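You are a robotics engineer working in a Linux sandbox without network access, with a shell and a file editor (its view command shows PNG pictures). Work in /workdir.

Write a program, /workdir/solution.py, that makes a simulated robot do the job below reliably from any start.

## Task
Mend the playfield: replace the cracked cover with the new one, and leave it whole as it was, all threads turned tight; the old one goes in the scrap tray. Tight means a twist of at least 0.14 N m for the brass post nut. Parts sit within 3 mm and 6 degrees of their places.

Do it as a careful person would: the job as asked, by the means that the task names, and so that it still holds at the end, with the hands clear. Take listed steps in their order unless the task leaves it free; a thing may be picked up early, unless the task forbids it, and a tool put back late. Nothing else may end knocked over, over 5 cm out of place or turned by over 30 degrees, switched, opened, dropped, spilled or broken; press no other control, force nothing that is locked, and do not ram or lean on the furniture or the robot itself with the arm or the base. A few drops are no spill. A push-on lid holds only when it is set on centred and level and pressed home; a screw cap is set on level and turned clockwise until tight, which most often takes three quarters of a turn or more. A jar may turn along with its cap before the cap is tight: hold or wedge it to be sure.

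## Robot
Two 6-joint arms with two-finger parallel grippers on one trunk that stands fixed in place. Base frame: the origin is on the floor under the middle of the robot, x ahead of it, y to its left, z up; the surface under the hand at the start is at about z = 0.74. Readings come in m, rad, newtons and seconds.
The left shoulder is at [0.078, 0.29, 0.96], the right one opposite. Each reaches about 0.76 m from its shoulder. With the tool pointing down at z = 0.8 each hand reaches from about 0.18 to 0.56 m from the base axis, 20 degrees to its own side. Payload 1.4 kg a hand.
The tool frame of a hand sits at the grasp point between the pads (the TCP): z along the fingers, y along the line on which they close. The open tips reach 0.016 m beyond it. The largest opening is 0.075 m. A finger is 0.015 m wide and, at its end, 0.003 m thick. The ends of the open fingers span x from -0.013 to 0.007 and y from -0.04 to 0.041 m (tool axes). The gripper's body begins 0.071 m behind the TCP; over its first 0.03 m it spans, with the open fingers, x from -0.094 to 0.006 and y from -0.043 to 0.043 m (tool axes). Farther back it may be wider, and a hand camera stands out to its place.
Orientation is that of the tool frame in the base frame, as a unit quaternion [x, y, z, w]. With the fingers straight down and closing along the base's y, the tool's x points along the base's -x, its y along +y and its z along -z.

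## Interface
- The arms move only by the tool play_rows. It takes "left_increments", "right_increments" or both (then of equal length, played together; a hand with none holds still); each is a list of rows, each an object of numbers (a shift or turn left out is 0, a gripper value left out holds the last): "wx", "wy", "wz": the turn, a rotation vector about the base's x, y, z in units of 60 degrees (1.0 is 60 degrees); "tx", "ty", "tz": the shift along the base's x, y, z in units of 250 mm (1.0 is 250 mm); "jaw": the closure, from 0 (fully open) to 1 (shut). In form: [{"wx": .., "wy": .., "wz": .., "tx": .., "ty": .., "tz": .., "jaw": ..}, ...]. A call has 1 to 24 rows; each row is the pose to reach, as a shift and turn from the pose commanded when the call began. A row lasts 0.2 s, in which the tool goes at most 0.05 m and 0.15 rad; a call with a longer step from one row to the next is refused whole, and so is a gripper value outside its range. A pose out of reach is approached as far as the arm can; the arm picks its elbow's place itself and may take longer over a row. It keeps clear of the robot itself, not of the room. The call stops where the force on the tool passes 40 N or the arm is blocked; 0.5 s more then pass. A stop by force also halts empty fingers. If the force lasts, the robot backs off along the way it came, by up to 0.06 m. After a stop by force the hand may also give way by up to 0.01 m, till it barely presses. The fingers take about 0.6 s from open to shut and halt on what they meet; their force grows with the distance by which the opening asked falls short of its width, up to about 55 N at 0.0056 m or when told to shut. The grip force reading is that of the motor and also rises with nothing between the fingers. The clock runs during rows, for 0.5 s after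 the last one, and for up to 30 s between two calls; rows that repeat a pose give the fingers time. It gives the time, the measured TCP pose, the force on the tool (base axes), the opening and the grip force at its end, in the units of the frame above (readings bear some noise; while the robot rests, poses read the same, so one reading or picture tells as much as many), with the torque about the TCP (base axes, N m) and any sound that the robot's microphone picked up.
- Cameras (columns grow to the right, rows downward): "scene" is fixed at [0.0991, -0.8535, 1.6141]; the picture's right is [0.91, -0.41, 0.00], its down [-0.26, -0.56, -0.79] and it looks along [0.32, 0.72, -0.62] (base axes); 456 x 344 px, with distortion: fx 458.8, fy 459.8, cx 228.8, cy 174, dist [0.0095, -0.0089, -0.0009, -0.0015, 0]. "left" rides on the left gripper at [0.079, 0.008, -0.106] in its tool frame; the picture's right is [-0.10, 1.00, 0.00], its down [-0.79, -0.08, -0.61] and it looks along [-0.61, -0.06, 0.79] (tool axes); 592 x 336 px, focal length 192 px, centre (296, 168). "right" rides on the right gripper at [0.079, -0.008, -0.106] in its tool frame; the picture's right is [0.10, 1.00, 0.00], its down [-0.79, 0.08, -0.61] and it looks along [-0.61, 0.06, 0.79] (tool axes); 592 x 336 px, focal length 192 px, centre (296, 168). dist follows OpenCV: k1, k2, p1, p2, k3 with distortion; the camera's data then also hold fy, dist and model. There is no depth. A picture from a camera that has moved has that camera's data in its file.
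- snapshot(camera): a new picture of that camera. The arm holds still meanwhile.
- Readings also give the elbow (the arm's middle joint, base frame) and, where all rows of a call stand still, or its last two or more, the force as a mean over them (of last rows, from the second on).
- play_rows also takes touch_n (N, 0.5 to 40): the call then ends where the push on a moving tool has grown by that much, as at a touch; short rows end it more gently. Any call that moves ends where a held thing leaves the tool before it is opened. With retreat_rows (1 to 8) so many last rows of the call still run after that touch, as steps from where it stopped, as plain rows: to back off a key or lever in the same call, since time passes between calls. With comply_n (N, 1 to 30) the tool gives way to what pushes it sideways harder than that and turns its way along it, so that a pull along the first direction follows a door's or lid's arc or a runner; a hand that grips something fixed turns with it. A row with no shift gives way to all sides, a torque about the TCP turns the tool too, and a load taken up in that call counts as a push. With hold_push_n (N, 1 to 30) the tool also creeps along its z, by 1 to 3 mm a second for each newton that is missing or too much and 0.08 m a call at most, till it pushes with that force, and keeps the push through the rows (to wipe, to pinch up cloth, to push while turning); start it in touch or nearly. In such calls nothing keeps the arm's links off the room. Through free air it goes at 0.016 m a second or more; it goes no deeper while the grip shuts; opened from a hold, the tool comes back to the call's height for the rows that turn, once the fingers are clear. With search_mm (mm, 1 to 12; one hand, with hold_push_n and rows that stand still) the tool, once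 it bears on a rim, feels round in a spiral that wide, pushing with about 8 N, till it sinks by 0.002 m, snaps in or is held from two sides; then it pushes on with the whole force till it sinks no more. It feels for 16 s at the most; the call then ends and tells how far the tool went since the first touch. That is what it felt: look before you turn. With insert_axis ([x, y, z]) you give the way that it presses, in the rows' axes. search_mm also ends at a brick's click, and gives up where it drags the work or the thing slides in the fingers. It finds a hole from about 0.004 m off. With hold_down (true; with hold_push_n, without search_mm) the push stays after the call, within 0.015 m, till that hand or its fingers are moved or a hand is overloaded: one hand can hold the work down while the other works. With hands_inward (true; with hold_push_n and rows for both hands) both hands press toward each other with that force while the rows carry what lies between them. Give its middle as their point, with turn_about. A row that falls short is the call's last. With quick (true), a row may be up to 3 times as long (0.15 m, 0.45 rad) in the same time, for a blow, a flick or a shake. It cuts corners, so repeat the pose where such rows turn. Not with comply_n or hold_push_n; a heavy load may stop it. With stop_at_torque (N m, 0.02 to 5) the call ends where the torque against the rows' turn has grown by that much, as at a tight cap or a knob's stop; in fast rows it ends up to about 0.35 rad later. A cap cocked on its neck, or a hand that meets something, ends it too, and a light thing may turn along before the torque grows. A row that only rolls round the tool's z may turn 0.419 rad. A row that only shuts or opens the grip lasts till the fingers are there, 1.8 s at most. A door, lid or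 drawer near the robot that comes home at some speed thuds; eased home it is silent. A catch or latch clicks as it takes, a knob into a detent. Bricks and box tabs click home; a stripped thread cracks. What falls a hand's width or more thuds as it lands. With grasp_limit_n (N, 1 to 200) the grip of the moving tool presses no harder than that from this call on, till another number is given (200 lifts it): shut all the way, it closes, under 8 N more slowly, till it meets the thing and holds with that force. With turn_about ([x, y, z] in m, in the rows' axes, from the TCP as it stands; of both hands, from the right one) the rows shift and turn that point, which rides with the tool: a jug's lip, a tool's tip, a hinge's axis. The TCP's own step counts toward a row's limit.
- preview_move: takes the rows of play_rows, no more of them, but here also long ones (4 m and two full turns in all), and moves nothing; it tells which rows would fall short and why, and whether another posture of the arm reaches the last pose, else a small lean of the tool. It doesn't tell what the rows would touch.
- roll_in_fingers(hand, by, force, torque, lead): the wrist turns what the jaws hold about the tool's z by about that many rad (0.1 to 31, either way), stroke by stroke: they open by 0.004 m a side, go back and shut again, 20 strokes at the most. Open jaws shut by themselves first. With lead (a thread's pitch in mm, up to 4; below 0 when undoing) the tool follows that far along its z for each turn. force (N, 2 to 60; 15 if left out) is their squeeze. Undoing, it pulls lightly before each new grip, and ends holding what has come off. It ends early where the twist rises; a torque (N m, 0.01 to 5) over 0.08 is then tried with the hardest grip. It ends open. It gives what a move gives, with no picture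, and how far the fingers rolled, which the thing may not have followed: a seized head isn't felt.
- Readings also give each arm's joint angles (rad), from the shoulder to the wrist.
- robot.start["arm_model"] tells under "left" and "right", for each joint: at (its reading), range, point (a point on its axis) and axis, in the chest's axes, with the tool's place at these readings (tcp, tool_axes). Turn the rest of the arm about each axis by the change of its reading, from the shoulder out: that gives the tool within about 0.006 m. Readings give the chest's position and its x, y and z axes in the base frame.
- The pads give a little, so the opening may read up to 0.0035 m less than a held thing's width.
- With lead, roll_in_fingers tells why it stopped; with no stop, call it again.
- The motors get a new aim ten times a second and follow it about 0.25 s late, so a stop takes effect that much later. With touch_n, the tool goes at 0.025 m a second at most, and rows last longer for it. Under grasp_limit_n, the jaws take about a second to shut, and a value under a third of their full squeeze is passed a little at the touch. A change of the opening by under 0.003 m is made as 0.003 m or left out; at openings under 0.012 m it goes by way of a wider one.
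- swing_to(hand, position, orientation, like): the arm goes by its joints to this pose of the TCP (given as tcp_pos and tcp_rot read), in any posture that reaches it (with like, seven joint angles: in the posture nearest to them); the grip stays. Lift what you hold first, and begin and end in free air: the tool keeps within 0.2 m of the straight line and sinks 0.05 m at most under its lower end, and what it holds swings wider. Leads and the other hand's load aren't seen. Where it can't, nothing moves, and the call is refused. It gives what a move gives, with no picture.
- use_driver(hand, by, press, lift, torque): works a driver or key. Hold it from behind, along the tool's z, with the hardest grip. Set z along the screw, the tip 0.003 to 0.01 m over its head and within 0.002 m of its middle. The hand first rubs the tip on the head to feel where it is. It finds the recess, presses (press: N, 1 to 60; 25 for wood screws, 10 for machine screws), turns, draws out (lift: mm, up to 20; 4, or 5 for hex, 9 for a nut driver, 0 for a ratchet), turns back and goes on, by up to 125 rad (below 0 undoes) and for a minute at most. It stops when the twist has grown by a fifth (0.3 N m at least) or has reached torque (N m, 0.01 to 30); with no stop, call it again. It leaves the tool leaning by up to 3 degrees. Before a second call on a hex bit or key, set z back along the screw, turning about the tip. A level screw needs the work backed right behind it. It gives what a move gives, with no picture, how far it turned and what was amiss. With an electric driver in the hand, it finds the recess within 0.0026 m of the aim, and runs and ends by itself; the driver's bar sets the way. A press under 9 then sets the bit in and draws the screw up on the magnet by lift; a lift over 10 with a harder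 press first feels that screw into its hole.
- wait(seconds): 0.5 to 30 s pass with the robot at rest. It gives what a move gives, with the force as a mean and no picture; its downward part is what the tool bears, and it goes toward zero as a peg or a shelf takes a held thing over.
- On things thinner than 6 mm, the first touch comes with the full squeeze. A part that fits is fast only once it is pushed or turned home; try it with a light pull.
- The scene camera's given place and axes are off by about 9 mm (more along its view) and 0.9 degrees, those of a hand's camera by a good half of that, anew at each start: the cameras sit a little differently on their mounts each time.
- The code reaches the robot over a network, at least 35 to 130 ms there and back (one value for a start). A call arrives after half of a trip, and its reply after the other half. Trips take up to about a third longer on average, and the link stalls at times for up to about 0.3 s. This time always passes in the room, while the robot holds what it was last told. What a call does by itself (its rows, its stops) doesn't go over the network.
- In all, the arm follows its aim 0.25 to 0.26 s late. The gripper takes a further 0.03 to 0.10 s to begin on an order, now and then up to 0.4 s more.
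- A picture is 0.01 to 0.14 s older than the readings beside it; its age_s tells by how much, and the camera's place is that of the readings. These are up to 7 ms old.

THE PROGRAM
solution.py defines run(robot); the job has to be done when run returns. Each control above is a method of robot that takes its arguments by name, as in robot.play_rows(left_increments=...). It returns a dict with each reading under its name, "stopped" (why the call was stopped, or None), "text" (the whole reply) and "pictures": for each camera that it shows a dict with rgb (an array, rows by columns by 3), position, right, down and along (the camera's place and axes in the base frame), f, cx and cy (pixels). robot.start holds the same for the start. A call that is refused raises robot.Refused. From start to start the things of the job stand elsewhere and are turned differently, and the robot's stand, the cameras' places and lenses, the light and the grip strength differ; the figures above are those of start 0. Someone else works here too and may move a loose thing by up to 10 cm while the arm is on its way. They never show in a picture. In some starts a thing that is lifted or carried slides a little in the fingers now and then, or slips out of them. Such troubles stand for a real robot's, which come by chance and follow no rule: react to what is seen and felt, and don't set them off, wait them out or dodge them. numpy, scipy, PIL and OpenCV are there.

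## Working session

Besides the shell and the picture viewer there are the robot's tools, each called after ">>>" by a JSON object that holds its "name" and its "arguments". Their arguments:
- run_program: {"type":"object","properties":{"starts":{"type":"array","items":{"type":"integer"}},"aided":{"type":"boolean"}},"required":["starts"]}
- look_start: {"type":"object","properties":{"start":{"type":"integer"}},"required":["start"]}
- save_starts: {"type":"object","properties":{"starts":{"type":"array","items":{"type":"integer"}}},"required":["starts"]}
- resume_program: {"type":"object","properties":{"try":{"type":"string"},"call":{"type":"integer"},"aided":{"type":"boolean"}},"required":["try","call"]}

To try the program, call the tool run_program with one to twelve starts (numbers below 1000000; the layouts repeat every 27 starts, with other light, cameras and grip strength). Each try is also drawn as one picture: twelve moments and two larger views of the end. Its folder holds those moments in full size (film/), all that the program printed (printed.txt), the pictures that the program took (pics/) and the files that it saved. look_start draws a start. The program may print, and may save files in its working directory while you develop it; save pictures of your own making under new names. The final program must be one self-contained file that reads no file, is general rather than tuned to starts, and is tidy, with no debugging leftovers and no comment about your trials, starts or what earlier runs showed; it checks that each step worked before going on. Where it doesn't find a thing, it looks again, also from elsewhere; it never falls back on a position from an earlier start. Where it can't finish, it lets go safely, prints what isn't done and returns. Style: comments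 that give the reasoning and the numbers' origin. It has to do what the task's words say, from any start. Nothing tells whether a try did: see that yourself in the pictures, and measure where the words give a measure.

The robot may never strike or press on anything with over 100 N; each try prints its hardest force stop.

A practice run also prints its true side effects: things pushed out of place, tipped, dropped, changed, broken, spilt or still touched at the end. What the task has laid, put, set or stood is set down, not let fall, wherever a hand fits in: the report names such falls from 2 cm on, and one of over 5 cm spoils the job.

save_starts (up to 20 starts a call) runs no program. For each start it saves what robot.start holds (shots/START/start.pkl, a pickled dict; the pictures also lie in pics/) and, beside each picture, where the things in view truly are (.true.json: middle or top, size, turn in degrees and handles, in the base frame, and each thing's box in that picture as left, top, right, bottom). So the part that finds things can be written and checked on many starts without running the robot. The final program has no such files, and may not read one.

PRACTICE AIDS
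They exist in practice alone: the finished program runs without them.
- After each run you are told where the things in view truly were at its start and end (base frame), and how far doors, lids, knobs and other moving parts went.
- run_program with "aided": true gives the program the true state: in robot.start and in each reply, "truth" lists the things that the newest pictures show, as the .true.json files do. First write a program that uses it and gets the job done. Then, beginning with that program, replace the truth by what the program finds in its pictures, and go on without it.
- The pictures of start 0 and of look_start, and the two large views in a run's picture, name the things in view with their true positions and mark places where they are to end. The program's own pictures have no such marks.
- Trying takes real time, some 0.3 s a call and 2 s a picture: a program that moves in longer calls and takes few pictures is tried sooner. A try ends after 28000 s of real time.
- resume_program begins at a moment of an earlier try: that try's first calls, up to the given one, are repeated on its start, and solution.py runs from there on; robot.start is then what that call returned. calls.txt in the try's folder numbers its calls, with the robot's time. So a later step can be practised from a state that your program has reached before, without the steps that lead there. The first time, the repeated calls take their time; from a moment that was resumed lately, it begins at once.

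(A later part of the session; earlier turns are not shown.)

```bash
cd /workdir && sed -n 1,250p src/f_job.py
```

```text
# ---------------------------------------------------------------- what is in the way

class Room:
    """Convex solids round the things that a hand must not hit, by name."""

    def __init__(self):
        self.hulls = {}

    def put(self, name, pose, solids):
        self.hulls[name] = [ConvexHull(apply(pose, solid)) for solid in solids]

    def distance(self, points):
        return min((points @ hull.equations[:, :3].T + hull.equations[:, 3]).max(1).min()
                   for hulls in self.hulls.values() for hull in hulls)

    def ground(self, point, names):
        """Height of the table, or of the uppermost of these things, at this place."""
        return max((hull.max_bound[2] for name in names for hull in self.hulls.get(name, [])
                    if (hull.equations @ [*point[:2], hull.max_bound[2] - 0.5 * MM, 1]).max() < 0), default=TABLE)


def best(options):
    """Of (merit, cost, *plan), the plan with the most merit less cost; None if none has merit."""
    options = [option for option in options if option[0] > 0]
    return max(options, key=lambda option: option[0] - option[1])[2:] if options else None


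# ---------------------------------------------------------------- the job

# Places in the playfield's frame (mm). The nuts wait on its blue and red corners, a short
# and low way from their studs, or else on the table in front of it.
PARKING = [(-96, 45), (-72, -66), (-96, -12), (0, -125), (-60, -125)]
LOOKOUTS = [(-40, -20), (-60, -160), (-200, -60), (-180, 70), (70, 30), (90, -140), (200, 0), (-210, -190)]
# Grips across a cover, as point (mm) and heading in its frame: between its two long edges,
# which passes between the rest's rails, and from the pin's corner to the edge opposite.
COVER_GRIPS = [(point, np.radians(heading + turn))
               for point, heading in (((-8, -5), 99.2), ((-5.4, -23), 106)) for turn in (0, 180)]


def cover_grip(point, heading, lean):
    """Tool pose in a cover's frame; the tips reach 4 mm below its underside."""
    return grip_pose(np.r_[point, -7] * MM + tip_depth(lean) * UP, heading, lean)


class Job:
    """Each step first looks how things stand, so that it can simply be run again after a mishap."""

    def __init__(self, robot):
        self.robot = robot
        self.hands = self.left, self.right = Hand(robot, "left"), Hand(robot, "right")
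        self.hand = self.left  # the hand at work; the other one is parked
        self.room = Room()
        self.field = self.seat = None
        self.attempt = 0  # counts the tries of a step, so that each can come at it from another side
        self.seen = {}  # last known poses: "tray", the "old" and "new" cover, and the loose nuts by their studs

    # -- getting about

    def spot(self, x, y):
        """The point on the playfield or the table at x, y (mm) in the playfield's frame."""
        point = apply(self.field, [x * MM, y * MM, 0])
        return np.r_[point[:2], self.room.ground(point, ["slab"])]

    def park(self):
        side = np.sign(self.hand.linkage.base[1])
        self.hand.travel(tool_pose([0.28, 0.35 * side, 0.96], 0, LEANS[0]), CLEAR + 0.04, FULL_OPENING)

    def use(self, hand):
        if hand is not self.hand:
            self.park()
            self.hand = hand
        return hand

    def merit(self, hand, grip, opening):
        """How well a hand gets at a pose: 1 with 0.2 rad left in each joint and 9 mm round the
        gripper, 0 with 0.05 rad or 1 mm. The tips' nearness to the ground below them is no fault."""
        room = (hand.room(grip, raised(grip, 0.035)) - 0.05) / 0.15
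        if room <= 0:
            return room
        fingers, body = apply(grip, finger_points(opening)), apply(grip, BODY)
        fingers[:, 2] = np.maximum(fingers[:, 2], self.room.ground(apply(grip, PAD), ["slab"]) + 0.01)
        free = min(self.room.distance(np.vstack([fingers, body])), body[:, 2].min() - TABLE)
        return min(1, room, (free - MM) / (8 * MM))

    def stances(self, hand, point, leans):
        """(cost, heading, lean) for a hand at this point: steep and straight ahead costs least."""
        out = hand.linkage.outward(point)
        liked = (0, 0.8, -0.8)[self.attempt % 3]
        return [(0.5 * abs(lean) + 0.15 * abs(turn - liked) + 0.3 * (hand is not self.hand), out + turn, lean)
                for turn in np.radians(np.arange(-90, 91, 15)) for lean in leans]

    def lookouts(self, near):
        """(view, place) from 13 cm above the table: at near, then all round, then from the sides.

        The fingers stay 4 cm short of the place, which brings it to the middle of the picture.
        """
        places = [near] + sorted((self.spot(*place) for place in LOOKOUTS), key=lambda place: norm(place - near))
        for turn, place in itertools.product((0, 0.8, -0.8), places):
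            empty = self.hand.held is None
            poses = [(hand, lean, tool_pose(np.r_[place[:2], TABLE + 0.13], hand.linkage.outward(place) + turn, lean, [-0.04, 0, 0.01]))
                     for hand in self.hands if empty or hand is self.hand for lean in LEANS]
            plan = best((self.merit(hand, pose, FULL_OPENING), 2 * lean + 0.4 * (hand is not self.hand), hand, pose)
                        for hand, lean, pose in poses)
            if plan:
                self.use(plan[0]).travel(plan[1], CLEAR, FULL_OPENING if empty else None)
                yield self.hand.look(), place

    def lower(self, target, depth):
        """Brings the held thing over target, and then down till it would reach to this height."""
        hand = self.hand
        target = raised(target, depth - hand.bottom(target))
        hand.carry(raised(target, 0.015))
        hand.nudge(gap(target, hand.look().tool), 4 * MM, rest=1)
        return target @ hand.held

    def recover(self, thing):
        """After a mishap the hand keeps what it still holds, or else opens; then it rises."""
        hand = self.hand
        if hand.held is not None:
            self.seen[thing] = hand.pose() @ hand.held
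            if not hand.lost_load():
                return hand.nudge(0.015 * UP, 5 * MM)
        hand.release(min(max(hand.opening() + 0.012, NUT_OPENING), FULL_OPENING))

    def withdraw(self):
        """Lowers whatever is still held till it touches something, lets go, and takes the hand clear."""
        hand = self.hand
        if hand.held is not None:
            hand.nudge((TABLE - hand.bottom(hand.goal())) * UP, 6 * MM, touch_n=10)
            hand.release(min(hand.opening() + 0.015, FULL_OPENING))
        self.park()
        return True

    # -- the start

    def find_playfield(self):
        """By the scene camera; should the arms hide it there, by the hands' cameras or with the arms aside."""
        def pictures():
            yield from (self.robot.start["pictures"][camera] for camera in ("scene", "left", "right"))
            for self.hand in (self.right, self.left):
                self.park()
            yield self.robot.snapshot(camera="scene")["pictures"]["scene"]
        for picture in pictures():
            found = locate(View(picture), PLAYFIELD, np.array([0.45, 0.05, FIELD_TOP]), 0.3, 3 * MM, 60)
            if found is not None:
                return level([*found[:2, 3], FIELD_TOP], yaw_of(found))
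        raise Failed("the playfield was not found")

    def survey(self):
        """Finds the playfield and gauges both hands by it. The playfield then defines the room's frame."""
        self.field = self.find_playfield()
        self.seen["old"] = self.seat = self.field @ frame(None, SEAT * MM)
        self.room.put("slab", self.field, [SLAB])
        self.room.put("fittings", self.field, FITTINGS + STUDS + [LEAFLET])
        for hand in self.hands:
            hand.field, pictures = self.field, [self.robot.start["pictures"][hand.side]]
            while not hand.calibrate(pictures):
                if len(pictures) > 4:
                    raise Failed(f"the {hand.side} camera does not show its fingers")
                hand.nudge([0, 0, 0, 0, 0, 0.3 * (-1) ** len(pictures) * len(pictures)])
                pictures.append(self.robot.snapshot(camera=hand.side)["pictures"][hand.side])
            hand.anchor(hand.view(pictures[0]))
        return True

    def find_parts(self):
        """Nothing is taken apart before the tray and the new cover are known to be there."""
        self.use(self.right)
        self.find_tray(self.spot(200, 0))
        self.use(self.left)
        self.find_new_cover(np.r_[self.spot(-200, -30)[:2], REST_TOP])
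        return True

    # -- nuts

    def loose_nuts(self, view):
        """Poses of the nuts that show in a picture, apart from those on the studs."""
        view, nuts = self.hand.past_load(view).without(self.field, STUDS), []
        bore = find_bore(view, self.seat[:3, 3] + BORE, 0.07)  # brass is too like the old cover for a blob
        if bore is not None and abs(self.room.ground(bore, ["fittings"]) - COVER_TOP) < MM:
            nuts.append(frame(None, bore - BORE))
        view = view.without(self.seen["old"], [COVER])
        mask = brass_mask(view)
        for pixel in blobs(mask, 30)[:12]:
            feet = [view.on_level(pixel, z + 8 * MM) - 8 * MM * UP for z in (TABLE, FIELD_TOP, COVER_TOP)]
            fits = [fit_nut(view, mask, foot) for foot in feet
                    if abs(self.room.ground(foot, ["slab", "fittings"]) - foot[2]) < MM and self.within(foot)]
            pose, score = max(fits, key=lambda fit: fit[1], default=(None, 0))
            if score > 0.6 and all(norm(gap(pose, nut)[:3]) > 0.015 for nut in nuts):
                nuts.append(pose)
        return nuts

    def within(self, point):
        """In front of the leaflet and its pictures, and short of the other work on the table."""
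        x, y, _ = apply(inv(self.field), point)
        return abs(x) < 0.36 and -0.3 < y < 0.14

    def other_nuts(self, post):
        return [self.seen[other] for other in (FAR, NEAR) if other != post and other in self.seen]

    def find_nut(self, post):
        """Looks for this stud's nut, starting where it was last seen; the other is noted as in the way."""
        near = self.seen[post][:3, 3]
        others = self.other_nuts(post)
        for view, _ in self.lookouts(near):
            seen = self.loose_nuts(view)
            mine = [nut for nut in seen if all(norm(gap(nut, other)[:3]) > 0.015 for other in others)]
            if mine:
                self.seen[post] = min(mine, key=lambda nut: norm(nut[:3, 3] - near))
                self.room.put("nuts", np.eye(4), [apply(nut, NUT) for nut in seen + others if nut is not self.seen[post]])
                return self.seen[post]
        raise Failed("a nut was not found")

    def take_nut(self, post, hand, heading, lean):
        def grip(view):
            bore = find_bore(view, self.seen[post][:3, 3] + BORE, 0.01, glare=True)
            if bore is None:
                raise Failed("a nut is not where it was")
            self.seen[post] = frame(None, bore - BORE)
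            return nut_grip(bore - BORE, heading, lean)
        self.use(hand).travel(nut_grip(self.seen[post][:3, 3] + 0.035 * UP, heading, lean), CLEAR, NUT_OPENING)
        view = hand.approach(grip, (0.014, 0), 2 * MM)
        hand.jaws(0, grasp_limit_n=30)
        if not holds_nut(hand):
            raise Failed("the fingers missed a nut")
        hand.held, hand.shape = inv(view.tool) @ self.seen[post], NUT
        hand.held[1, 3] = 0  # the jaws have centred it

    def fetch_nut(self, post, leans):
        """Takes this stud's nut up in the left hand, at one of these leans."""
        foot = self.find_nut(post)[:3, 3]
        plan = best((self.merit(self.left, nut_grip(foot, heading, lean), NUT_OPENING), cost, self.left, heading, lean)
                    for cost, heading, lean in self.stances(self.left, foot, leans))
        if plan is None:
            raise Failed("a nut cannot be reached")
        self.take_nut(post, *plan)

    def park_nut(self, post):
        """Stands the held nut on the nearest free parking place, and tells whether it is then seen there."""
        hand = self.hand
        nut = hand.goal() @ hand.held
        lean = np.arccos(-hand.held[2, 2])
        others = [other[:3, 3] for other in self.other_nuts(post)]
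        self.room.put("nuts", np.eye(4), [NUT + other for other in others])
        feet = [foot for foot in (self.spot(*place) for place in PARKING) if all(norm(foot - o) > 0.04 for o in others)]
        plan = best((self.merit(hand, nut_grip(foot, heading, lean), NUT_OPENING), cost + 8 * norm(foot - nut[:3, 3]), foot, heading)
                    for foot in feet for cost, heading, _ in self.stances(hand, foot, [lean]))
        if plan is None:
            raise Failed("no place was found for a nut")
        self.seen[post] = raised(self.lower(nut_grip(*plan, lean), plan[0][2] - 2 * MM), 2 * MM)
        hand.release(NUT_OPENING)
```

```bash
cd /workdir && sed -n 250,480p src/f_job.py
```

```text
        hand.release(NUT_OPENING)
        return find_bore(hand.look(), self.seen[post][:3, 3] + BORE, 0.01, glare=True) is not None

    def wrench(self, post):
        return Wrench(self.left, apply(self.seat, np.r_[HOLES[post], 0] * MM))

    def take_nut_off(self, post):
        if self.hand.held is None:
            wrench = self.wrench(post)
            self.use(self.left)
            self.seen.setdefault(post, frame(None, wrench.foot))
            rise = wrench.look_over(*np.linspace(wrench.left, wrench.right, 3))
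            if rise is None:
                self.fetch_nut(post, LEANS)
            else:
                wrench.undo(np.clip(rise, 0, THREAD))
        return self.park_nut(post)

    def gauge_nut(self, wrench):
        """Rests the held nut on the cover, 28 mm from the stud toward the middle.

        One picture cannot tell how deep the nut sits in the fingers, but with its height known it can.
        """
        hand = self.hand
        foot = wrench.foot + 0.028 * unit(apply(self.seat, np.r_[HOLES.mean(0), 0] * MM) - wrench.foot)
        heading = np.interp(self.attempt % 3, (-0.3, 3), (wrench.left, wrench.right))
        self.lower(moved(wrench.pose(heading, 0), foot - wrench.foot), foot[2] - 4 * MM)
        view = hand.look(learn=False)
        bore = find_bore(view, foot + BORE, 0.01, glare=True)
        if bore is None:
            raise Failed("the nut does not show in the fingers")
        hand.held = inv(view.tool) @ frame(None, bore - BORE)

    def start_nut(self, wrench):
        """Sets the held nut on the stud and turns it till the thread has caught.

        The stud's taper leads it in from 3 mm off; if it misses, it stays up on the tip.
        """
        hand, above = self.hand, STUD_HEIGHT + 5 * MM
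        for _ in range(3):
            self.gauge_nut(wrench)
            hand.carry(wrench.pose(wrench.left, above))
            hand.approach(lambda view: wrench.pose(wrench.left, above), (), 1.2 * MM)
            hand.nudge((THREAD - 3 * MM - above) * UP, 3 * MM, rest=1)
            if wrench.rise_of_held() < (THREAD + STUD_HEIGHT) / 2 and wrench.catches():
                return True
        return False

    def put_nut_on(self, post):
        wrench = self.wrench(post)
        if self.hand.held is not None:
            self.park_nut(post)
        self.use(self.left)
        rise = wrench.look_over(*np.linspace(wrench.right, wrench.left, 3))
        if rise is None:
            self.fetch_nut(post, [wrench.lean])
            caught = self.start_nut(wrench)
        else:
            wrench.straddle(wrench.left, THREAD - 3 * MM)
            caught = wrench.catches()
            if not caught:
                self.hand.held, self.hand.shape = inv(wrench.pose(0, 0)) @ frame(None, wrench.foot), NUT
        if not caught:
            raise Failed("a nut's thread does not catch")
        wrench.run_down()
        rise = wrench.look_over((wrench.left + wrench.right) / 2, wrench.left)
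        if rise is not None and rise > THREAD / 2:
            wrench.look_over(wrench.right)
            wrench.undo(rise)
            raise Failed("a nut sticks on its thread")
        wrench.tighten()
        self.seen.pop(post)
        return True

    # -- covers

    def find_tray(self, near):
        for view, _ in self.lookouts(near):
            tray = self.tray_in(view)
            if tray is not None:
                self.seen["tray"] = tray
                return self.room.put("tray", tray, TRAY_WALLS)
        raise Failed("the scrap tray was not found")

    def tray_in(self, view):
        return find_tray(self.hand.past_load(view), self.seen.get("tray", level(self.spot(200, 0), yaw_of(self.field))))

    def find_cover(self, kinds, near):
        """kinds: (outline, height of the ground) for each way in which the cover may lie."""
        for view, place in self.lookouts(near):
            for outline, z in sorted(kinds, key=lambda kind: abs(kind[1] - near[2])):
                cover = locate(view, outline, np.r_[place[:2], z + COVER_THICK], 0.14, 1.4 * MM, 40)
                if cover is not None and self.within(cover[:3, 3]):
                    return cover
        raise Failed("a cover was not found")

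    def find_new_cover(self, near):
        self.seen["new"] = self.find_cover([(NEW_COVER, z) for z in (TABLE, REST_TOP, FIELD_TOP, COVER_TOP - COVER_THICK)], near)
        self.room.put("cover", self.seen["new"], [COVER])
        if abs(self.seen["new"][2, 3] - REST_TOP - COVER_THICK) < 5 * MM and tilt_of(self.seen["new"]) < 0.05:
            self.room.put("rest", level([*self.seen["new"][:2, 3], REST_TOP + COVER_THICK], yaw_of(self.seen["new"])), RAILS)

    def take_cover(self, outline, cover, places):
        """Picks a cover up in a grip with which the hand can also lay it at one of these poses."""
        def options():
            for hand, (point, heading), lean in itertools.product(self.hands, COVER_GRIPS, LEANS):
                grip = cover_grip(point, heading, lean)
                merit = self.merit(hand, cover @ grip, COVER_OPENING)
                if merit > 0:
                    merit = min(merit, max(self.merit(hand, place @ grip, LET_GO) for place in places))
                yield merit, lean + 0.1 * (hand is not self.hand), hand, grip

        def follow(view):
            nonlocal cover
            found = refit(view, outline, cover)
            if found is None or norm(gap(found, cover)[:3]) > 0.012:
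                raise Failed("a cover is not where it was")
            cover = found
            return cover @ grip
        plan = best(options())
        if plan is None:
            raise Failed("a cover cannot be reached")
        hand, grip = plan
        self.use(hand).travel(raised(cover @ grip, 0.04), CLEAR, COVER_OPENING)
        hand.approach(follow, (0.014, 0), 2.5 * MM)
        hand.jaws(0, grasp_limit_n=20)
        if not 0.03 < hand.opening() < 0.058:
            raise Failed("the fingers missed a cover")
        hand.held, hand.shape = inv(grip), COVER
        hand.nudge(0.018 * UP, 4 * MM)
        self.see_held(outline, hand.look())

    def see_held(self, outline, view):
        """Notes how the cover now sits in the fingers."""
        cover = refit(view, outline, view.tool @ self.hand.held, (5 * MM, 0.15))
        if cover is not None:
            self.hand.held = inv(view.tool) @ cover
        return cover is not None

    def beds(self):
        """The old cover's poses as it is let go in the tray; 6 mm off the middle sideways centres the fingers."""
        return [self.seen["tray"] @ level([0, 0, COVER_THICK + 6 * MM], yaw) @ frame(None, [6 * MM, along, 0])
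                for yaw in (0, np.pi) for along in (0, 7 * MM, -7 * MM)]

    def scrap_old_cover(self):
        if self.hand.held is None:
            self.find_tray(self.seen["tray"][:3, 3])
            kinds = [(SCRAPPED_COVER, TRAY_FLOOR)] + [(OLD_COVER, z) for z in (TABLE, FIELD_TOP, COVER_TOP - COVER_THICK)]
            self.seen["old"] = self.find_cover(kinds, self.seen["old"][:3, 3] - COVER_THICK * UP)
            if np.all(np.abs(apply(inv(self.seen["tray"]) @ self.seen["old"], COVER)) < [0.06, 0.09, 0.014]):
                return True
            self.take_cover(OLD_COVER, self.seen["old"], self.beds())
        hand = self.hand
        plan = best((self.merit(hand, bed @ inv(hand.held), LET_GO), 0, bed @ inv(hand.held)) for bed in self.beds())
        if plan is None:
            raise Failed("the scrap tray cannot be reached")
        hand.carry(raised(plan[0], 0.05))
        view = hand.look()
        cover, tray = plan[0] @ hand.held, self.tray_in(view)
        self.see_held(OLD_COVER, view)
        if tray is None or norm(gap(tray, self.seen["tray"])[:3]) > 0.012:
            self.find_tray(self.seen["tray"][:3, 3])
            return False
        # The tips stay just off the floor, so as not to drag the tray; the cover is let go some 6 mm above it.
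        self.seen["old"] = self.lower(moved(plan[0], gap(cover, plan[0] @ hand.held)[:3]), TRAY_FLOOR + 2 * MM)
        hand.release(LET_GO)
        return False

    def seated(self, cover):
        """Well within the 3 mm and 6 degrees that the task allows."""
        error = gap(cover, self.seat)
        return norm(error[:2]) < 2.5 * MM and abs(error[2]) < 2.2 * MM and norm(error[3:]) < np.radians(2.5)

    def fit_new_cover(self):
        if self.hand.held is None:
            self.find_new_cover(self.seen["new"][:3, 3] - COVER_THICK * UP)
            if self.seated(self.seen["new"]):
                return True
            self.room.put("cover", self.seen["new"], [])
            self.take_cover(NEW_COVER, self.seen["new"], [self.seat])
        hand, above = self.hand, STUD_HEIGHT + COVER_THICK + 4 * MM

        def over_studs(view):
            if not self.see_held(NEW_COVER, view):
                raise Failed("the new cover does not show in the fingers")
            return raised(self.seat, above) @ inv(hand.held)
        hand.carry(raised(self.seat, above + 3 * MM) @ inv(hand.held))
        hand.approach(over_studs, (), 0.9 * MM)
        hand.nudge(-(above + 1.5 * MM) * UP, 3 * MM, rest=1)
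        view = hand.look(learn=False)
        over_studs(view)
        self.seen["new"] = view.tool @ hand.held
        if self.seen["new"][2, 3] > COVER_TOP + 5 * MM:
            raise Failed("the new cover does not go over the studs")
        hand.release(LET_GO)
        return False

    # -- the whole

    def achieve(self, step, thing=None):
        """Runs a step, which handles this thing, till it tells that it is done."""
        troubled = False
        for self.attempt in range(12):
            try:
                if troubled:
                    self.recover(thing)
                troubled = False
                if step():
                    return True
            except Failed as trouble:
                print("Trying again:", trouble)
                troubled = True
        return False


def work(robot):
    job = Job(robot)
    steps = [("find the playfield", job.survey), ("find the tray and the new cover", job.find_parts),
             ("take off the near nut", lambda: job.take_nut_off(NEAR), NEAR),
             ("take off the far nut", lambda: job.take_nut_off(FAR), FAR),
             ("scrap the old cover", job.scrap_old_cover, "old"), ("fit the new cover", job.fit_new_cover, "new"),
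             ("put on the far nut", lambda: job.put_nut_on(FAR), FAR),
             ("put on the near nut", lambda: job.put_nut_on(NEAR), NEAR)]
    for k, (_, *step) in enumerate(steps):
        if not job.achieve(*step):
            print("Not done:", ", ".join(name for name, *_ in steps[k:]))
            break
    job.achieve(job.withdraw)
```

```bash
cd /workdir && cat dev/nutm.py dev/dbg.py dev/main.py dev/e11.py dev/lib.py dev/fake.py dev/show.py dev/sub.py dev/t13.py
```

```text
def resting_nut(foot, tilt, yaw):
    T = frame(rot([0, 0, yaw]) @ rot([0, tilt, 0]))
    return frame(T[:3, :3], foot - np.r_[apply(T, HEAD)[:2], apply(T, NUT)[:, 2].min()])
RESTS=[(0,0),(np.pi,0)]+[(t,y) for t in (np.pi/4,np.pi/2) for y in np.arange(24)*np.pi/12]
SIDE,FACE,HOLE=1,2,3
def disc(r,z0,z1=None): return prism([(0,0)],r,z0,z0 if z1 is None else z1)
PAR=dict(dt=.2,lo=.4,k=5,ws=1,s0=.08,s1=.35,wb=2.,wf=1.)
def match_nut(view, poses, reach=0.012):
    cell=0.7*MM; half=22; margin=round(reach/cell)
    centre=apply(poses[0],HEAD); middle=view.project(centre)
    zoom=apply(inv(view.pose),centre)[2]/view.focal[0]/cell
    g=np.arange(-half-margin,half+margin+1)/zoom
    pixels=np.stack(np.meshgrid(g,g),-1)+middle
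    seen=view.shows(pixels).astype(np.float32); colours=view.colours(pixels)
    r,gr,b=np.moveaxis(colours,-1,0)
    hue,sat=(gr-b)/np.maximum(r-b,1),(r-b)/(r+4)
    sat=sat*((hue>.2)&(hue<1.1)); far=np.hypot(*np.meshgrid(g,g))*zoom>half
    thr=np.clip(np.percentile(sat[far],85)+PAR['dt'],PAR['lo'],.62)
    brass=np.clip((sat-thr)/.1,-1,1); brass[r>240]=np.maximum(brass[r>240],0)
    brass=cv2.morphologyEx(brass,cv2.MORPH_CLOSE,cv2.getStructuringElement(cv2.MORPH_ELLIPSE,(int(PAR['k']),)*2))
    bright=np.log(colours.mean(-1)+10)
    def total(im,mask): return cv2.matchTemplate((im*seen).astype(np.float32),mask.astype(np.float32),cv2.TM_CCORR)
    out=[]
    for pose in poses:
        z=apply(inv(pose),view.pose[:3,3])[2]/MM
        parts=[(disc(6,0,4),SIDE),(disc(10,4,14),SIDE)]
        if z>14: parts+=[(disc(10,14),FACE),(disc(2.5,13.6),HOLE)]
        if z<4: parts=[parts[1],(disc(10,4),FACE),parts[0]]
        if z<0: parts+=[(disc(6,0),FACE),(disc(2.5,.4),HOLE)]
        labels=np.zeros((2*half+1,)*2,np.uint8)
        for part,label in parts:
            c=(view.project(apply(pose,part))-middle)*zoom+half
            cv2.fillConvexPoly(labels,cv2.convexHull((c*8).round().astype(np.int32)),label,shift=3)
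        face=cv2.erode((labels==FACE).astype(np.uint8),np.ones((3,3),np.uint8)); hole=labels==HOLE
        score=PAR['ws']*total(brass,labels>0)
        if face.sum()>10:
            area=total(1,face)+1e-3; mean=total(bright,face)/area; var=np.maximum(total(bright**2,face)/area-mean**2,0)
            score+=PAR['wf']*area*np.log(PAR['s1']/np.sqrt(var+PAR['s0']**2))
            ha=total(1,hole)+1e-3
            score+=PAR['wb']*ha*np.clip(np.abs(mean-total(bright,hole)/ha)/.5,0,1.5)
        v,u=np.unravel_index(score.argmax(),score.shape)
        head=apply(pose,HEAD); p=view.project(head)+(np.array([u,v])-margin)/zoom
        out.append((score.max()*(cell/MM)**2,moved(pose,view.on_level(p,head[2])-head)))
    return out


import pickle, time, traceback
np.set_printoptions(precision=1, suppress=True, linewidth=170)
LOG=[]; TAG=['']; CALLS=[0,0]; TRACE=[]; JOB=[None]
def fmt(x):
    if isinstance(x,(float,np.floating)): return '%.3f'%x
    return str(x)
def note(*a): TRACE.append('[%d t%.0f] '%tuple(CALLS)+' '.join(map(fmt,a)))
_print=print
def print(*a,**k): note('**',*a); _print('[%d]'%CALLS[0],*[str(x)[:110] for x in a],**k)
_look=Hand.look
def _l(self,learn=True):
    v=_look(self,learn)
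    LOG.append(dict(side=self.side,t=self.reply['time'],rgb=cv2.imencode('.png',v.rgb.astype(np.uint8))[1],pose=v.pose,tool=v.tool,read=v.read,mount=self.mount,field=self.field,w=self.opening(),truth=getattr(self.robot,'truth',None),held=self.held,shape=self.shape,cam=dict(f=v.focal[0],fy=v.focal[1],cx=v.centre[0]+.5,cy=v.centre[1]+.5),call=CALLS[0],n=v.fix.count if v.fix else 0,tag=TAG[0],seen=dict(JOB[0].seen)))
    if not v.fix: note('  (no anchor)')
    return v
Hand.look=_l
def dump():
    pickle.dump(LOG,open('log.pkl','wb')); open('trace.txt','w').write('\n'.join(TRACE)+'\n'); pickle.dump(STATES,open('states.pkl','wb'))
class Spy:
    def __init__(s,r): s._r=r; s.start=r.start; s.Refused=r.Refused; s.truth=r.start.get('truth')
    def __getattr__(s,n):
        f=getattr(s._r,n)
        def g(**k):
            r=f(**k); CALLS[0]+=1; CALLS[1]=r.get('time',CALLS[1])
            if r.get('stopped') or 'out of reach' in r['text'] or 'sound' in r['text']: note('!!',n,[l[:120] for l in r['text'].split('\n') if not l.startswith(('left_','right_','time','chest')) and 'joints allow' not in l])
            if r.get('truth'): s.truth=r['truth']
            return r
        return g
def infield(T): return (apply(inv(JOB[0].field),T[:3,3] if np.ndim(T)==2 else T)/MM).round(0)
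def show(r):
    if isinstance(r,np.ndarray) and r.shape==(4,4): return '%s tilt %.0f'%(infield(r),np.degrees(tilt_of(r)))
    if isinstance(r,float): return '%.1fmm'%(r*1e3)
    return r if isinstance(r,(bool,np.bool_,type(None))) else ''
def trace(cls,*names,enter=False):
    for n in names:
        def mk(f,n):
            def g(self,*a,**k):
                if enter: TAG[0]=n; note('>>',n,*[x for x in a if isinstance(x,(int,str))])
                r=f(self,*a,**k)
                if not enter: note('  ',n,show(r))
                return r
            return g
        setattr(cls,n,mk(getattr(cls,n),n))
def after(cls,n,fn):
    f=getattr(cls,n)
    def g(self,*a,**k):
        r=f(self,*a,**k); fn(self,r,*a); return r
    setattr(cls,n,g)
trace(Job,'survey','find_parts','take_nut_off','scrap_old_cover','fit_new_cover','put_nut_on',enter=True)
trace(Job,'find_nut','park_nut','find_cover','lower')
trace(Wrench,'look_over','catches','rise_of_held')
after(Job,'gauge_nut',lambda s,r,*a: note('   gauge',s.hand.held[:3,3]/MM))
after(Job,'__init__',lambda s,r,*a: JOB.__setitem__(0,s))
after(Wrench,'__init__',lambda s,r,*a: note('   wrench',np.degrees([s.lean,s.right,s.left])))
after(Wrench,'drag',lambda s,r,*a: note('   drag',r[0],'w',s.hand.opening()))
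after(Hand,'calibrate',lambda s,r,*a: note('   calibrate',r,gap(s.mount,s.given_mount)[:3]/MM))
after(Job,'take_nut',lambda s,r,*a: note('   take_nut',s.hand.side,np.degrees(a[2:]),'held',s.hand.held[:3,3]/MM,'w',s.hand.opening()))
after(Job,'take_cover',lambda s,r,*a: note('   take_cover',s.hand.side,'lean %.0f'%np.degrees(np.arccos(-s.hand.pose()[2,2])),'held',s.hand.held[:3,3]/MM,'w',s.hand.opening()))
after(Job,'tray_in',lambda s,r,*a: note('   tray',r is not None and (infield(r),round(np.degrees(yaw_of(inv(s.field)@r)))%180)))
after(Job,'see_held',lambda s,r,*a: note('   held',r,s.hand.held[:3,3]/MM,np.degrees(rotvec(s.hand.held[:3,:3]))))
_ap=Hand.approach
def _a(s,find,h,tol):
    E=[]
    def f(v):
        T=find(v); E.append(gap(T,v.tool)[:3]/MM); return T
    try: return _ap(s,f,h,tol)
    finally: note('   approach',*E)
Hand.approach=_a
_cu=Wrench.comes_up
PULLS=[]
def _c(s):
    z=s.hand.reading()[2,3]; r=_cu(s); PULLS.append(round(float(s.hand.reading()[2,3]-z)*1e3,1))
    if r or TAG[0]=='put_nut_on': note('   pulls',len(PULLS),PULLS[-4:],max(PULLS[:-1],default=0)); PULLS.clear()
    return r
Wrench.comes_up=_c
STATES={}
def pack(job):
    hs=[({k:v for k,v in h.__dict__.items() if k not in ('robot','linkage','errors')},dict(h.linkage.__dict__),{k:v for k,v in h.errors.__dict__.items() if k!='linkage'}) for h in job.hands]
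    for h in hs: h[0]['reply']={k:v for k,v in h[0]['reply'].items() if k not in('pictures','truth','arm_model')}
    return pickle.dumps(dict(hands=hs,hand=job.hands.index(job.hand),rest={k:v for k,v in job.__dict__.items() if k not in('robot','hands','left','right','hand','room')},hulls={k:[h.points for h in v] for k,v in job.room.hulls.items()},call=CALLS[0]))
def unpack(blob,robot):
    S=pickle.loads(blob); job=Job.__new__(Job); job.robot=robot; hs=[]
    for a,b,c in S['hands']:
        h=Hand.__new__(Hand); h.__dict__.update(a); h.robot=robot; h.linkage=Linkage.__new__(Linkage); h.linkage.__dict__.update(b)
        h.errors=ArmErrors(h.linkage); h.errors.__dict__.update(c); hs.append(h)
    job.hands=job.left,job.right=tuple(hs); job.hand=hs[S['hand']]; job.__dict__.update(S['rest']); job.room=Room()
    for k,v in S['hulls'].items(): job.room.put(k,np.eye(4),v)
    JOB[0]=job; CALLS[0]=S['call']; return job
_ach=Job.achieve
def _ac(s,step,thing=None):
    def st():
        STATES[CALLS[0]]=pack(s); return step()
    return _ach(s,st,thing)
Job.achieve=_ac
def run(robot):
    try: work(Spy(robot))
    except Exception: _print(traceback.format_exc()[-600:])
    dump()
def nut_pose(foot,tilt,yaw):
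    T=frame(rot([0,0,yaw])@rot([0,tilt,0]))
    return frame(T[:3,:3],foot-np.r_[apply(T,HEAD)[:2],apply(T,NUT)[:,2].min()])
def tnut(job,near):
    ts=[t for t in job.robot.truth if t['name']=='brass post nut']
    oc=[t for t in job.robot.truth if t['name']=='cracked cover']
    if oc: job.W=job.seat@inv(level([*oc[0]['centre'][:2],.796],np.radians(oc[0]['yaw'])))
    t=min(ts,key=lambda t:norm(apply(job.W,t['centre'])-near)); return apply(job.W,t['centre']),t
def ngrip(nut,ground,h,l):
    c=apply(nut,HEAD); return grip_pose(np.r_[c[:2],max(c[2],ground+tip_depth(l)+1*MM)],h,l)
def exp(robot):
    job=Job(robot); job.survey(); job.find_parts(); job.take_nut_off(NEAR); hand=job.left
    rng=np.random.default_rng(int(robot.start['left_tcp_pos'][0]*1e5))
    hand.look(); nut=job.seen[NEAR]; tnut(job,nut[:3,3]); ground=FIELD_TOP
    spots=[job.spot(x,y) for x in (-260,-180,-100,-20,60) for y in (-130,-180)]
    benches=[(p,h) for p in spots for _,h,_ in job.stances(hand,p,[0]) if min(job.merit(hand,grip_pose(p+.01*UP,h,l),NUT_OPENING) for l in np.radians([45,-30]))>.6]
    note('benches',len(benches)); bench=benches[rng.integers(len(benches))]
    plan=[(10,10),(45,-30),(45,-30),(45,-30),(45,-30),(-20,25),(-10,35)] if rng.random()<.5 else [(10,10),(35,-10),(35,-10),(45,-30),(-30,45),(-30,45)]
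    for k,(l0,l1) in enumerate(plan):
        TAG[0]='move'; l0,l1=np.radians([l0,l1]); h0=bench[1] if k else hand.linkage.heading(hand.goal())
        g=ngrip(nut,ground,h0,l0)
        hand.travel(raised(g,.035),CLEAR,NUT_OPENING); hand.approach(lambda v:g,(.014,0),2*MM); hand.jaws(0,grasp_limit_n=30)
        hand.held,hand.shape=inv(g)@nut,NUT; note('gripped',hand.opening())
        ground=TABLE; rest=job.lower(grip_pose(bench[0],bench[1],l1),ground-1*MM); hand.release(NUT_OPENING)
        hand.look(); c,t=tnut(job,rest[:3,3]); yaw=np.arctan2(rest[1,2],rest[0,2])
        note('placed tilt',round(np.degrees(tilt_of(rest))),'yaw',round(np.degrees(yaw)),'->',t['tilt'],t['yaw'],infield(c),'off',(c-apply(rest,[0,0,.007]))/MM)
        nut=nut_pose(np.r_[c[:2],ground],np.radians(t['tilt']),yaw); nut=moved(nut,(c-apply(nut,[0,0,.007]))*[1,1,0])
        TAG[0]='inspect %f %f'%(np.radians(t['tilt']),yaw)
        for turn in (-.9,0,.9):
            p=np.r_[c[:2],ground+.05]; out=hand.linkage.outward(p)
            pl=best((job.merit(hand,grip_pose(p,out+turn+d,l),FULL_OPENING),abs(l-.3)+abs(d),grip_pose(p,out+turn+d,l)) for l in np.radians([-20,-10,0,10,20,30]) for d in (0,.3,-.3))
            if pl: hand.travel(pl[0],CLEAR,FULL_OPENING); hand.look()
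        TAG[0]='lookout %f %f'%(np.radians(t['tilt']),yaw); next(job.lookouts(c+np.r_[rng.uniform(-.04,.08,2),0])); job.use(hand)
def run(robot):
    try: exp(Spy(robot))
    except Exception: _print(traceback.format_exc()[-500:])
    dump()
import glob,pickle,json,sys
import numpy as np
exec(''.join(open(f).read() for f in sorted(glob.glob('/workdir/src/[a-y]_*.py'))))
np.set_printoptions(precision=1, suppress=True, linewidth=170)
sys.path.insert(0,'/workdir/dev')
from mont import mont
def start(n): return pickle.load(open(f'/workdir/shots/{n}/start.pkl','rb'))
def truth(n):
    out={}
    for c in ('scene','left','right'):
        for t in json.load(open(f'/workdir/shots/{n}/pics/000_{c}.true.json'))['things']:
            if 'centre' in t: out.setdefault(t['name'],t)
    return out
def tpose(t,z): return level([*t['centre'][:2],z],np.radians(t['yaw']))
def tfield(n): return tpose(truth(n)['cracked cover'],.796)@frame(None,-SEAT*MM)
def loadlog(run):
    L=pickle.load(open(f'/workdir/runs/{run}/log.pkl','rb')); n=int(run.split('start')[1].split('_')[0])
    F=tfield(n%27)
    if F is None:
        t=[t for t in L[0]['truth'] if t['name']=='cracked cover'][0]; F=tpose(t,.796)@frame(None,-SEAT*MM)
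    for l in L:
        if l['rgb'].ndim<3: l['rgb']=cv2.imdecode(l['rgb'],1)
        v=View.__new__(View); v.rgb=l['rgb'].astype(np.float32); v.pose=l['pose']; v.tool=l['tool']; v.read=l['read']
        pic=l.get('cam') or start(n)['pictures'][l['side']]
        v.focal=np.array([pic['f'],pic.get('fy',pic['f'])]); v.centre=np.array([pic['cx'],pic['cy']])-.5
        v.hidden=np.zeros(v.rgb.shape[:2],np.uint8); l['view']=v.without(v.tool,gripper_solids(l['w']))
        l['W']=W=l['field']@inv(F)
        l['nuts']=[(apply(W,t['centre']),t['tilt'],t['yaw']) for t in l['truth'] or [] if t['name']=='brass post nut']
    return L
class R: pass
def fake(n):
    r=R(); r.start=start(n); j=Job(r); t=truth(n)
    j.field=F=tfield(n); j.seat=F@frame(None,SEAT*MM); j.room.put("slab",F,[SLAB]); j.room.put("fittings",F,FITTINGS+STUDS+[LEAFLET])
    j.seen["tray"]=tpose(t["scrap tray"],TRAY_FLOOR); j.room.put('tray',j.seen['tray'],TRAY_WALLS); j.seen['new']=new=tpose(t['new cover'],REST_TOP+.003); j.room.put('rest',new,RAILS)
    return j
# usage: show.py run cols scale crop call...   (looks nearest to these calls; a:b = range)
exec(open('/workdir/dev/lib.py').read())
L=pickle.load(open(glob.glob(f'/workdir/runs/{sys.argv[1]}/log.pkl')[0],'rb'))
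sel=[]
for a in sys.argv[5:]:
    if ':' in a: lo,hi=map(int,a.split(':')); sel+=[l for l in L if lo<=l['call']<=hi]
    else: sel.append(min(L,key=lambda l:abs(l['call']-int(a))))
ims=[(cv2.imdecode(l['rgb'],1) if l['rgb'].ndim<3 else l['rgb'])[...,::-1].copy() for l in sel]
if sys.argv[4]!='-':
    x0,y0,x1,y1=map(int,sys.argv[4].split(',')); ims=[i[y0:y1,x0:x1] for i in ims]
mont(ims,'/workdir/v/a.png',int(sys.argv[2]),float(sys.argv[3]),[l['call'] for l in sel])
def sub(p,*pairs):
    p='/workdir/'+p; s=open(p).read()
    for a,b in pairs:
        assert s.count(a)==1,(p,a,s.count(a))
        s=s.replace(a,b)
    open(p,'w').write(s)
def between(p,a,b,new):
    p='/workdir/'+p; s=open(p).read(); i=s.index(a); j=s.index(b,i) if b else len(s)
    open(p,'w').write(s[:i]+new+s[j:])
exec(open('/workdir/dev/lib.py').read()); exec(open('/workdir/dev/nutm.py').read())
import os
if os.path.exists('/tmp/groups.pkl'): G=pickle.load(open('/tmp/groups.pkl','rb'))
else:
    G=[]
    def nutat(l,near):
        c,t,_=min(l['nuts'],key=lambda n:norm(n[0]-near)); return c,t
    for run in sorted(glob.glob('/workdir/runs/017_*')):
        run=run.split('/')[-1]; cur=None
        for l in loadlog(run):
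            if l['tag'].startswith(('inspect','lookout')):
                t,y=map(float,l['tag'].split()[1:]); c,_=nutat(l,l['tool'][:3,3])
                if cur is None: cur=dict(name=run[9:]+':%d'%l['call'],tilt=t,yaw=y,views=[],c=c,z=TABLE); G.append(cur)
                cur['views'].append(l['view'].__dict__)
            else: cur=None
    for run,calls in (('014_start7',(279,281,285,283)),('014_start10',(288,290,294,292)),('014_start7',(316,318,324,322)),('015_start104',(178,180,184,182)),('015_start101',None),('015_start107',None),('015_start109',None),('015_start111',None),('015_start103',None)):
        L=loadlog(run)
        if calls is None:
            k=[i for i,l in enumerate(L) if l['tag']=='put_nut_on'][0]; calls=[l['call'] for l in L[k:k+5]]; calls=[calls[i] for i in (1,2,4,3)]
        ls=[[l for l in L if l['call']==c][0] for c in calls]
        c,t=min([(n[0],n[1]) for n in ls[2]['nuts']],key=lambda n:norm(n[0]-ls[2]['tool'][:3,3]))
        G.append(dict(name=run[9:]+':%d'%calls[0],tilt=np.radians(t),yaw=0,views=[l['view'].__dict__ for l in ls],c=c,z=COVER_TOP if c[2]>.79 else FIELD_TOP))
    pickle.dump(G,open('/tmp/groups.pkl','wb'))
for a in sys.argv[1:]: PAR[a.split('=')[0]]=float(a.split('=')[1])
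def mk(d): v=View.__new__(View); v.__dict__.update(d); return v
bad=0
for g in G:
    poses=[resting_nut(np.r_[g['c'][:2],g['z']],*r) for r in RESTS]
    M=[match_nut(mk(d),poses,.016) for d in g['views']]; S=np.array([[m[0] for m in ms] for ms in M])
    ax=rot([0,0,g['yaw']])@rot([0,g['tilt'],0])@UP; err=np.degrees([np.arccos(np.clip(p[:3,2]@ax,-1,1)) for p in poses])
    tot=S[:3].sum(0); k=tot.argmax(); good=err<35
    e=[(apply(ms[k][1],[0,0,.007])-g['c'])[:2]/MM for ms in M]
    print('%-8s t%3.0f err %3.0f margin %4.0f'%(g['name'],np.degrees(g['tilt']),err[k],tot[good].max()-tot[~good].max()),'best',S.max(1).round().astype(int),'single',err[S.argmax(1)].round().astype(int),'off',np.linalg.norm(e,axis=1).round().astype(int))
```

```bash
cd /workdir && ls runs | tr '\n' ' ' && python3 dev/t13.py | head -50
```

```text
002_start1 004_start0 005_start0 006_start0 007_start0 008_start0 009_start0 010_start0 011_start0 011_start1 011_start10 011_start13 011_start24 011_start3 012_start0 013_start0 013_start10 014_start0 014_start10 014_start7 015_start101 015_start102 015_start103 015_start104 015_start105 015_start106 015_start107 015_start108 015_start109 015_start110 015_start111 015_start118 016_start0 016_start1 017_start130 017_start132 017_start133 017_start135 017_start138 017_start145 130:71   t  0 err   0 margin  421 best [362 347 481 607] single [0 0 0 0] off [3 1 2 2]
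130:94   t 90 err   6 margin  122 best [330 314 262 406] single [6 6 6 9] off [2 1 1 2]
130:117  t180 err   0 margin  136 best [275 293 359 362] single [  0 135   0   0] off [1 2 2 2]
130:142  t 90 err   6 margin  121 best [323 361 247 327] single [6 9 6 9] off [1 1 1 2]
130:167  t  0 err   0 margin  387 best [329 339 477 698] single [0 0 0 0] off [1 1 2 2]
130:190  t 90 err  21 margin   82 best [292 391 257 295] single [21 21 21 96] off [1 1 2 2]
130:213  t180 err   0 margin  128 best [157 295 405 461] single [  0 135 180   0] off [1 0 2 2]
132:73   t  0 err   0 margin  284 best [496 559 628 786] single [0 0 0 0] off [2 1 3 1]
132:96   t 46 err   7 margin  120 best [220 396 487 307] single [  7 134   3   3] off [2 1 4 0]
132:117  t 90 err   5 margin   71 best [321 392 278   5] single [  5   5   5 114] off [2 1 3 2]
132:140  t180 err   0 margin  164 best [338 421 445 339] single [  0   0 180 180] off [2 1 4 1]
132:169  t  0 err   0 margin  242 best [460 502 501 756] single [0 0 0 0] off [2 1 3 1]
132:192  t 90 err   5 margin  206 best [403 462 257 352] single [  5   5   5 117] off [2 1 2 1]
133:77   t  0 err   0 margin  206 best [461 356 545 650] single [  0 180   0   0] off [3 1 3 1]
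133:98   t 90 err  10 margin   58 best [247 276 375 298] single [ 10 117  10  70] off [ 2  2  5 14]
135:71   t  0 err   0 margin  219 best [295 468 535 460] single [0 0 0 0] off [2 2 0 1]
135:94   t 90 err   4 margin  100 best [315 260 238 238] single [  4   4  11 101] off [1 1 1 4]
135:117  t166 err  14 margin  178 best [261 324 334 518] single [14 14 14 14] off [2 2 3 2]
138:73   t  0 err   0 margin  314 best [533 488 473 417] single [0 0 0 0] off [1 2 1 2]
138:96   t  0 err   0 margin  263 best [523 432 451 668] single [0 0 0 0] off [1 2 1 3]
138:119  t 45 err   9 margin  330 best [502 423 255 262] single [ 9  1  9 86] off [1 2 0 0]
138:144  t 90 err  17 margin   22 best [268 255 248  14] single [17 90 89 90] off [ 0  2  0 20]
138:173  t  0 err   0 margin  239 best [347 357 508 506] single [0 0 0 0] off [2 2 2 0]
138:203  t 90 err   2 margin  207 best [491 488 318 428] single [2 2 2 2] off [1 2 0 2]
145:71   t  0 err   0 margin  523 best [539 522 560 452] single [0 0 0 0] off [5 1 2 1]
145:92   t 45 err   6 margin  257 best [180 326 640 466] single [ 6  6 17  6] off [3 1 2 1]
145:113  t 90 err   9 margin   27 best [275 233 332 233] single [ 6  9 66 55] off [5 1 3 2]
145:134  t166 err  14 margin   96 best [403 336 374 408] single [ 14  14  14 166] off [2 4 2 2]
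145:155  t 90 err   6 margin   28 best [261 224 320 256] single [ 6  9 66 45] off [5 1 2 1]
145:176  t  0 err   0 margin  536 best [528 502 556 525] single [0 0 0 0] off [5 1 1 2]
7:279    t180 err   0 margin  132 best [309 257 331 325] single [ 0  0  0 90] off [1 1 1 1]
10:288   t180 err   0 margin  148 best [299 275 331 291] single [  0   0   0 135] off [2 1 2 2]
7:316    t  0 err   0 margin  196 best [446 435 278 515] single [ 0  0 45  0] off [ 1  1 13  2]
104:178  t  0 err   0 margin  298 best [591 508 413 431] single [0 0 0 0] off [1 1 1 0]
101:177  t  0 err   0 margin  344 best [597 535 489 452] single [ 0  0 90  0] off [1 2 1 1]
107:153  t  0 err   0 margin  142 best [595 443 450 451] single [ 0  0 45  0] off [1 2 1 1]
109:158  t  0 err   0 margin   74 best [571 375 428 458] single [ 0  0 45  0] off [0 1 1 1]
111:151  t  0 err   0 margin  131 best [520 158 401 410] single [ 0 90  0  0] off [1 2 1 1]
103:175  t  0 err   0 margin  256 best [562 522 507 439] single [ 0  0 90  0] off [ 1  2 23  1]
```

View /workdir/start0/pics/000_scene.png

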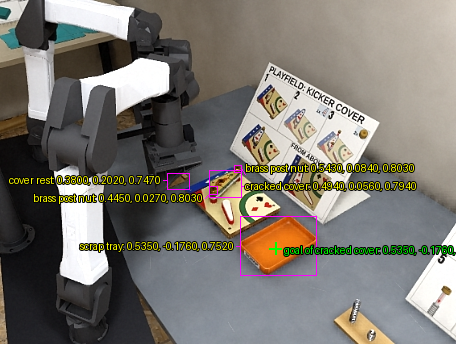

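```bash
cd /workdir && cat dev/t13s.sh dev/t14.py; for p in "lo=.3" "lo=.35" "lo=.4" "lo=.3 k=7" "lo=.3 ws=1.5" "lo=.3 ws=2" "lo=.3 dt=.15"; do echo "$p: $(python3 dev/t13.py $p | awk '{for(i=1;i<=NF;i++) if($i=="margin") print $(i+1)}' | sort -n | head -7 | tr '\n' ' ')"; done; nproc
```

```text
echo -n "$@: "; python3 dev/t13.py $@ | awk '{for(i=1;i<=NF;i++) if($i=="margin") print $(i+1),$1}' | sort -n | head -9 | tr '\n' ' '; echo
exec(open('/workdir/dev/lib.py').read()); exec(open('/workdir/dev/nutm.py').read())
G=pickle.load(open('/tmp/groups.pkl','rb')); ims=[]
def mk(d): v=View.__new__(View); v.__dict__.update(d); return v
for g in G:
    if g['name'] not in sys.argv[1:]: continue
    poses=[resting_nut(np.r_[g['c'][:2],g['z']],*r) for r in RESTS]; V=[mk(d) for d in g['views'][:3]]
    M=[match_nut(v,poses,.016) for v in V]; k=np.array([[m[0] for m in ms] for ms in M]).sum(0).argmax()
    for v,ms in zip(V,M):
        T=ms[k][1]; p=v.project(apply(T,HEAD)); z=5; A=np.array([[z,0,100-p[0]*z],[0,z,100-p[1]*z]])
        im=cv2.warpAffine(v.rgb,A,(200,200),flags=cv2.INTER_CUBIC).clip(0,255); r,gr,b=np.moveaxis(im,-1,0)
        s=np.clip((r-b)/(r+4),0,1)*255; im=np.ascontiguousarray(im[...,::-1].astype(np.uint8))
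        for part in (disc(6,0,4),disc(10,4,14)): cv2.polylines(im,[cv2.convexHull(((v.project(apply(T,part))-p)*z+100).round().astype(np.int32))],True,(0,255,0),1)
        ims+=[im,cv2.applyColorMap(s.astype(np.uint8),cv2.COLORMAP_JET)]
mont(ims,'/workdir/v/a.png',6,1)
lo=.3: 5 24 48 55 65 83 96 
lo=.35: 15 30 38 62 62 80 90 
lo=.4: 22 27 28 58 71 74 82 
lo=.3 k=7: 5 24 48 54 65 86 96 
lo=.3 ws=1.5: 53 58 72 83 109 109 114 
lo=.3 ws=2: 71 82 84 94 96 98 119 
lo=.3 dt=.15: 5 24 48 54 65 83 96 
2
```

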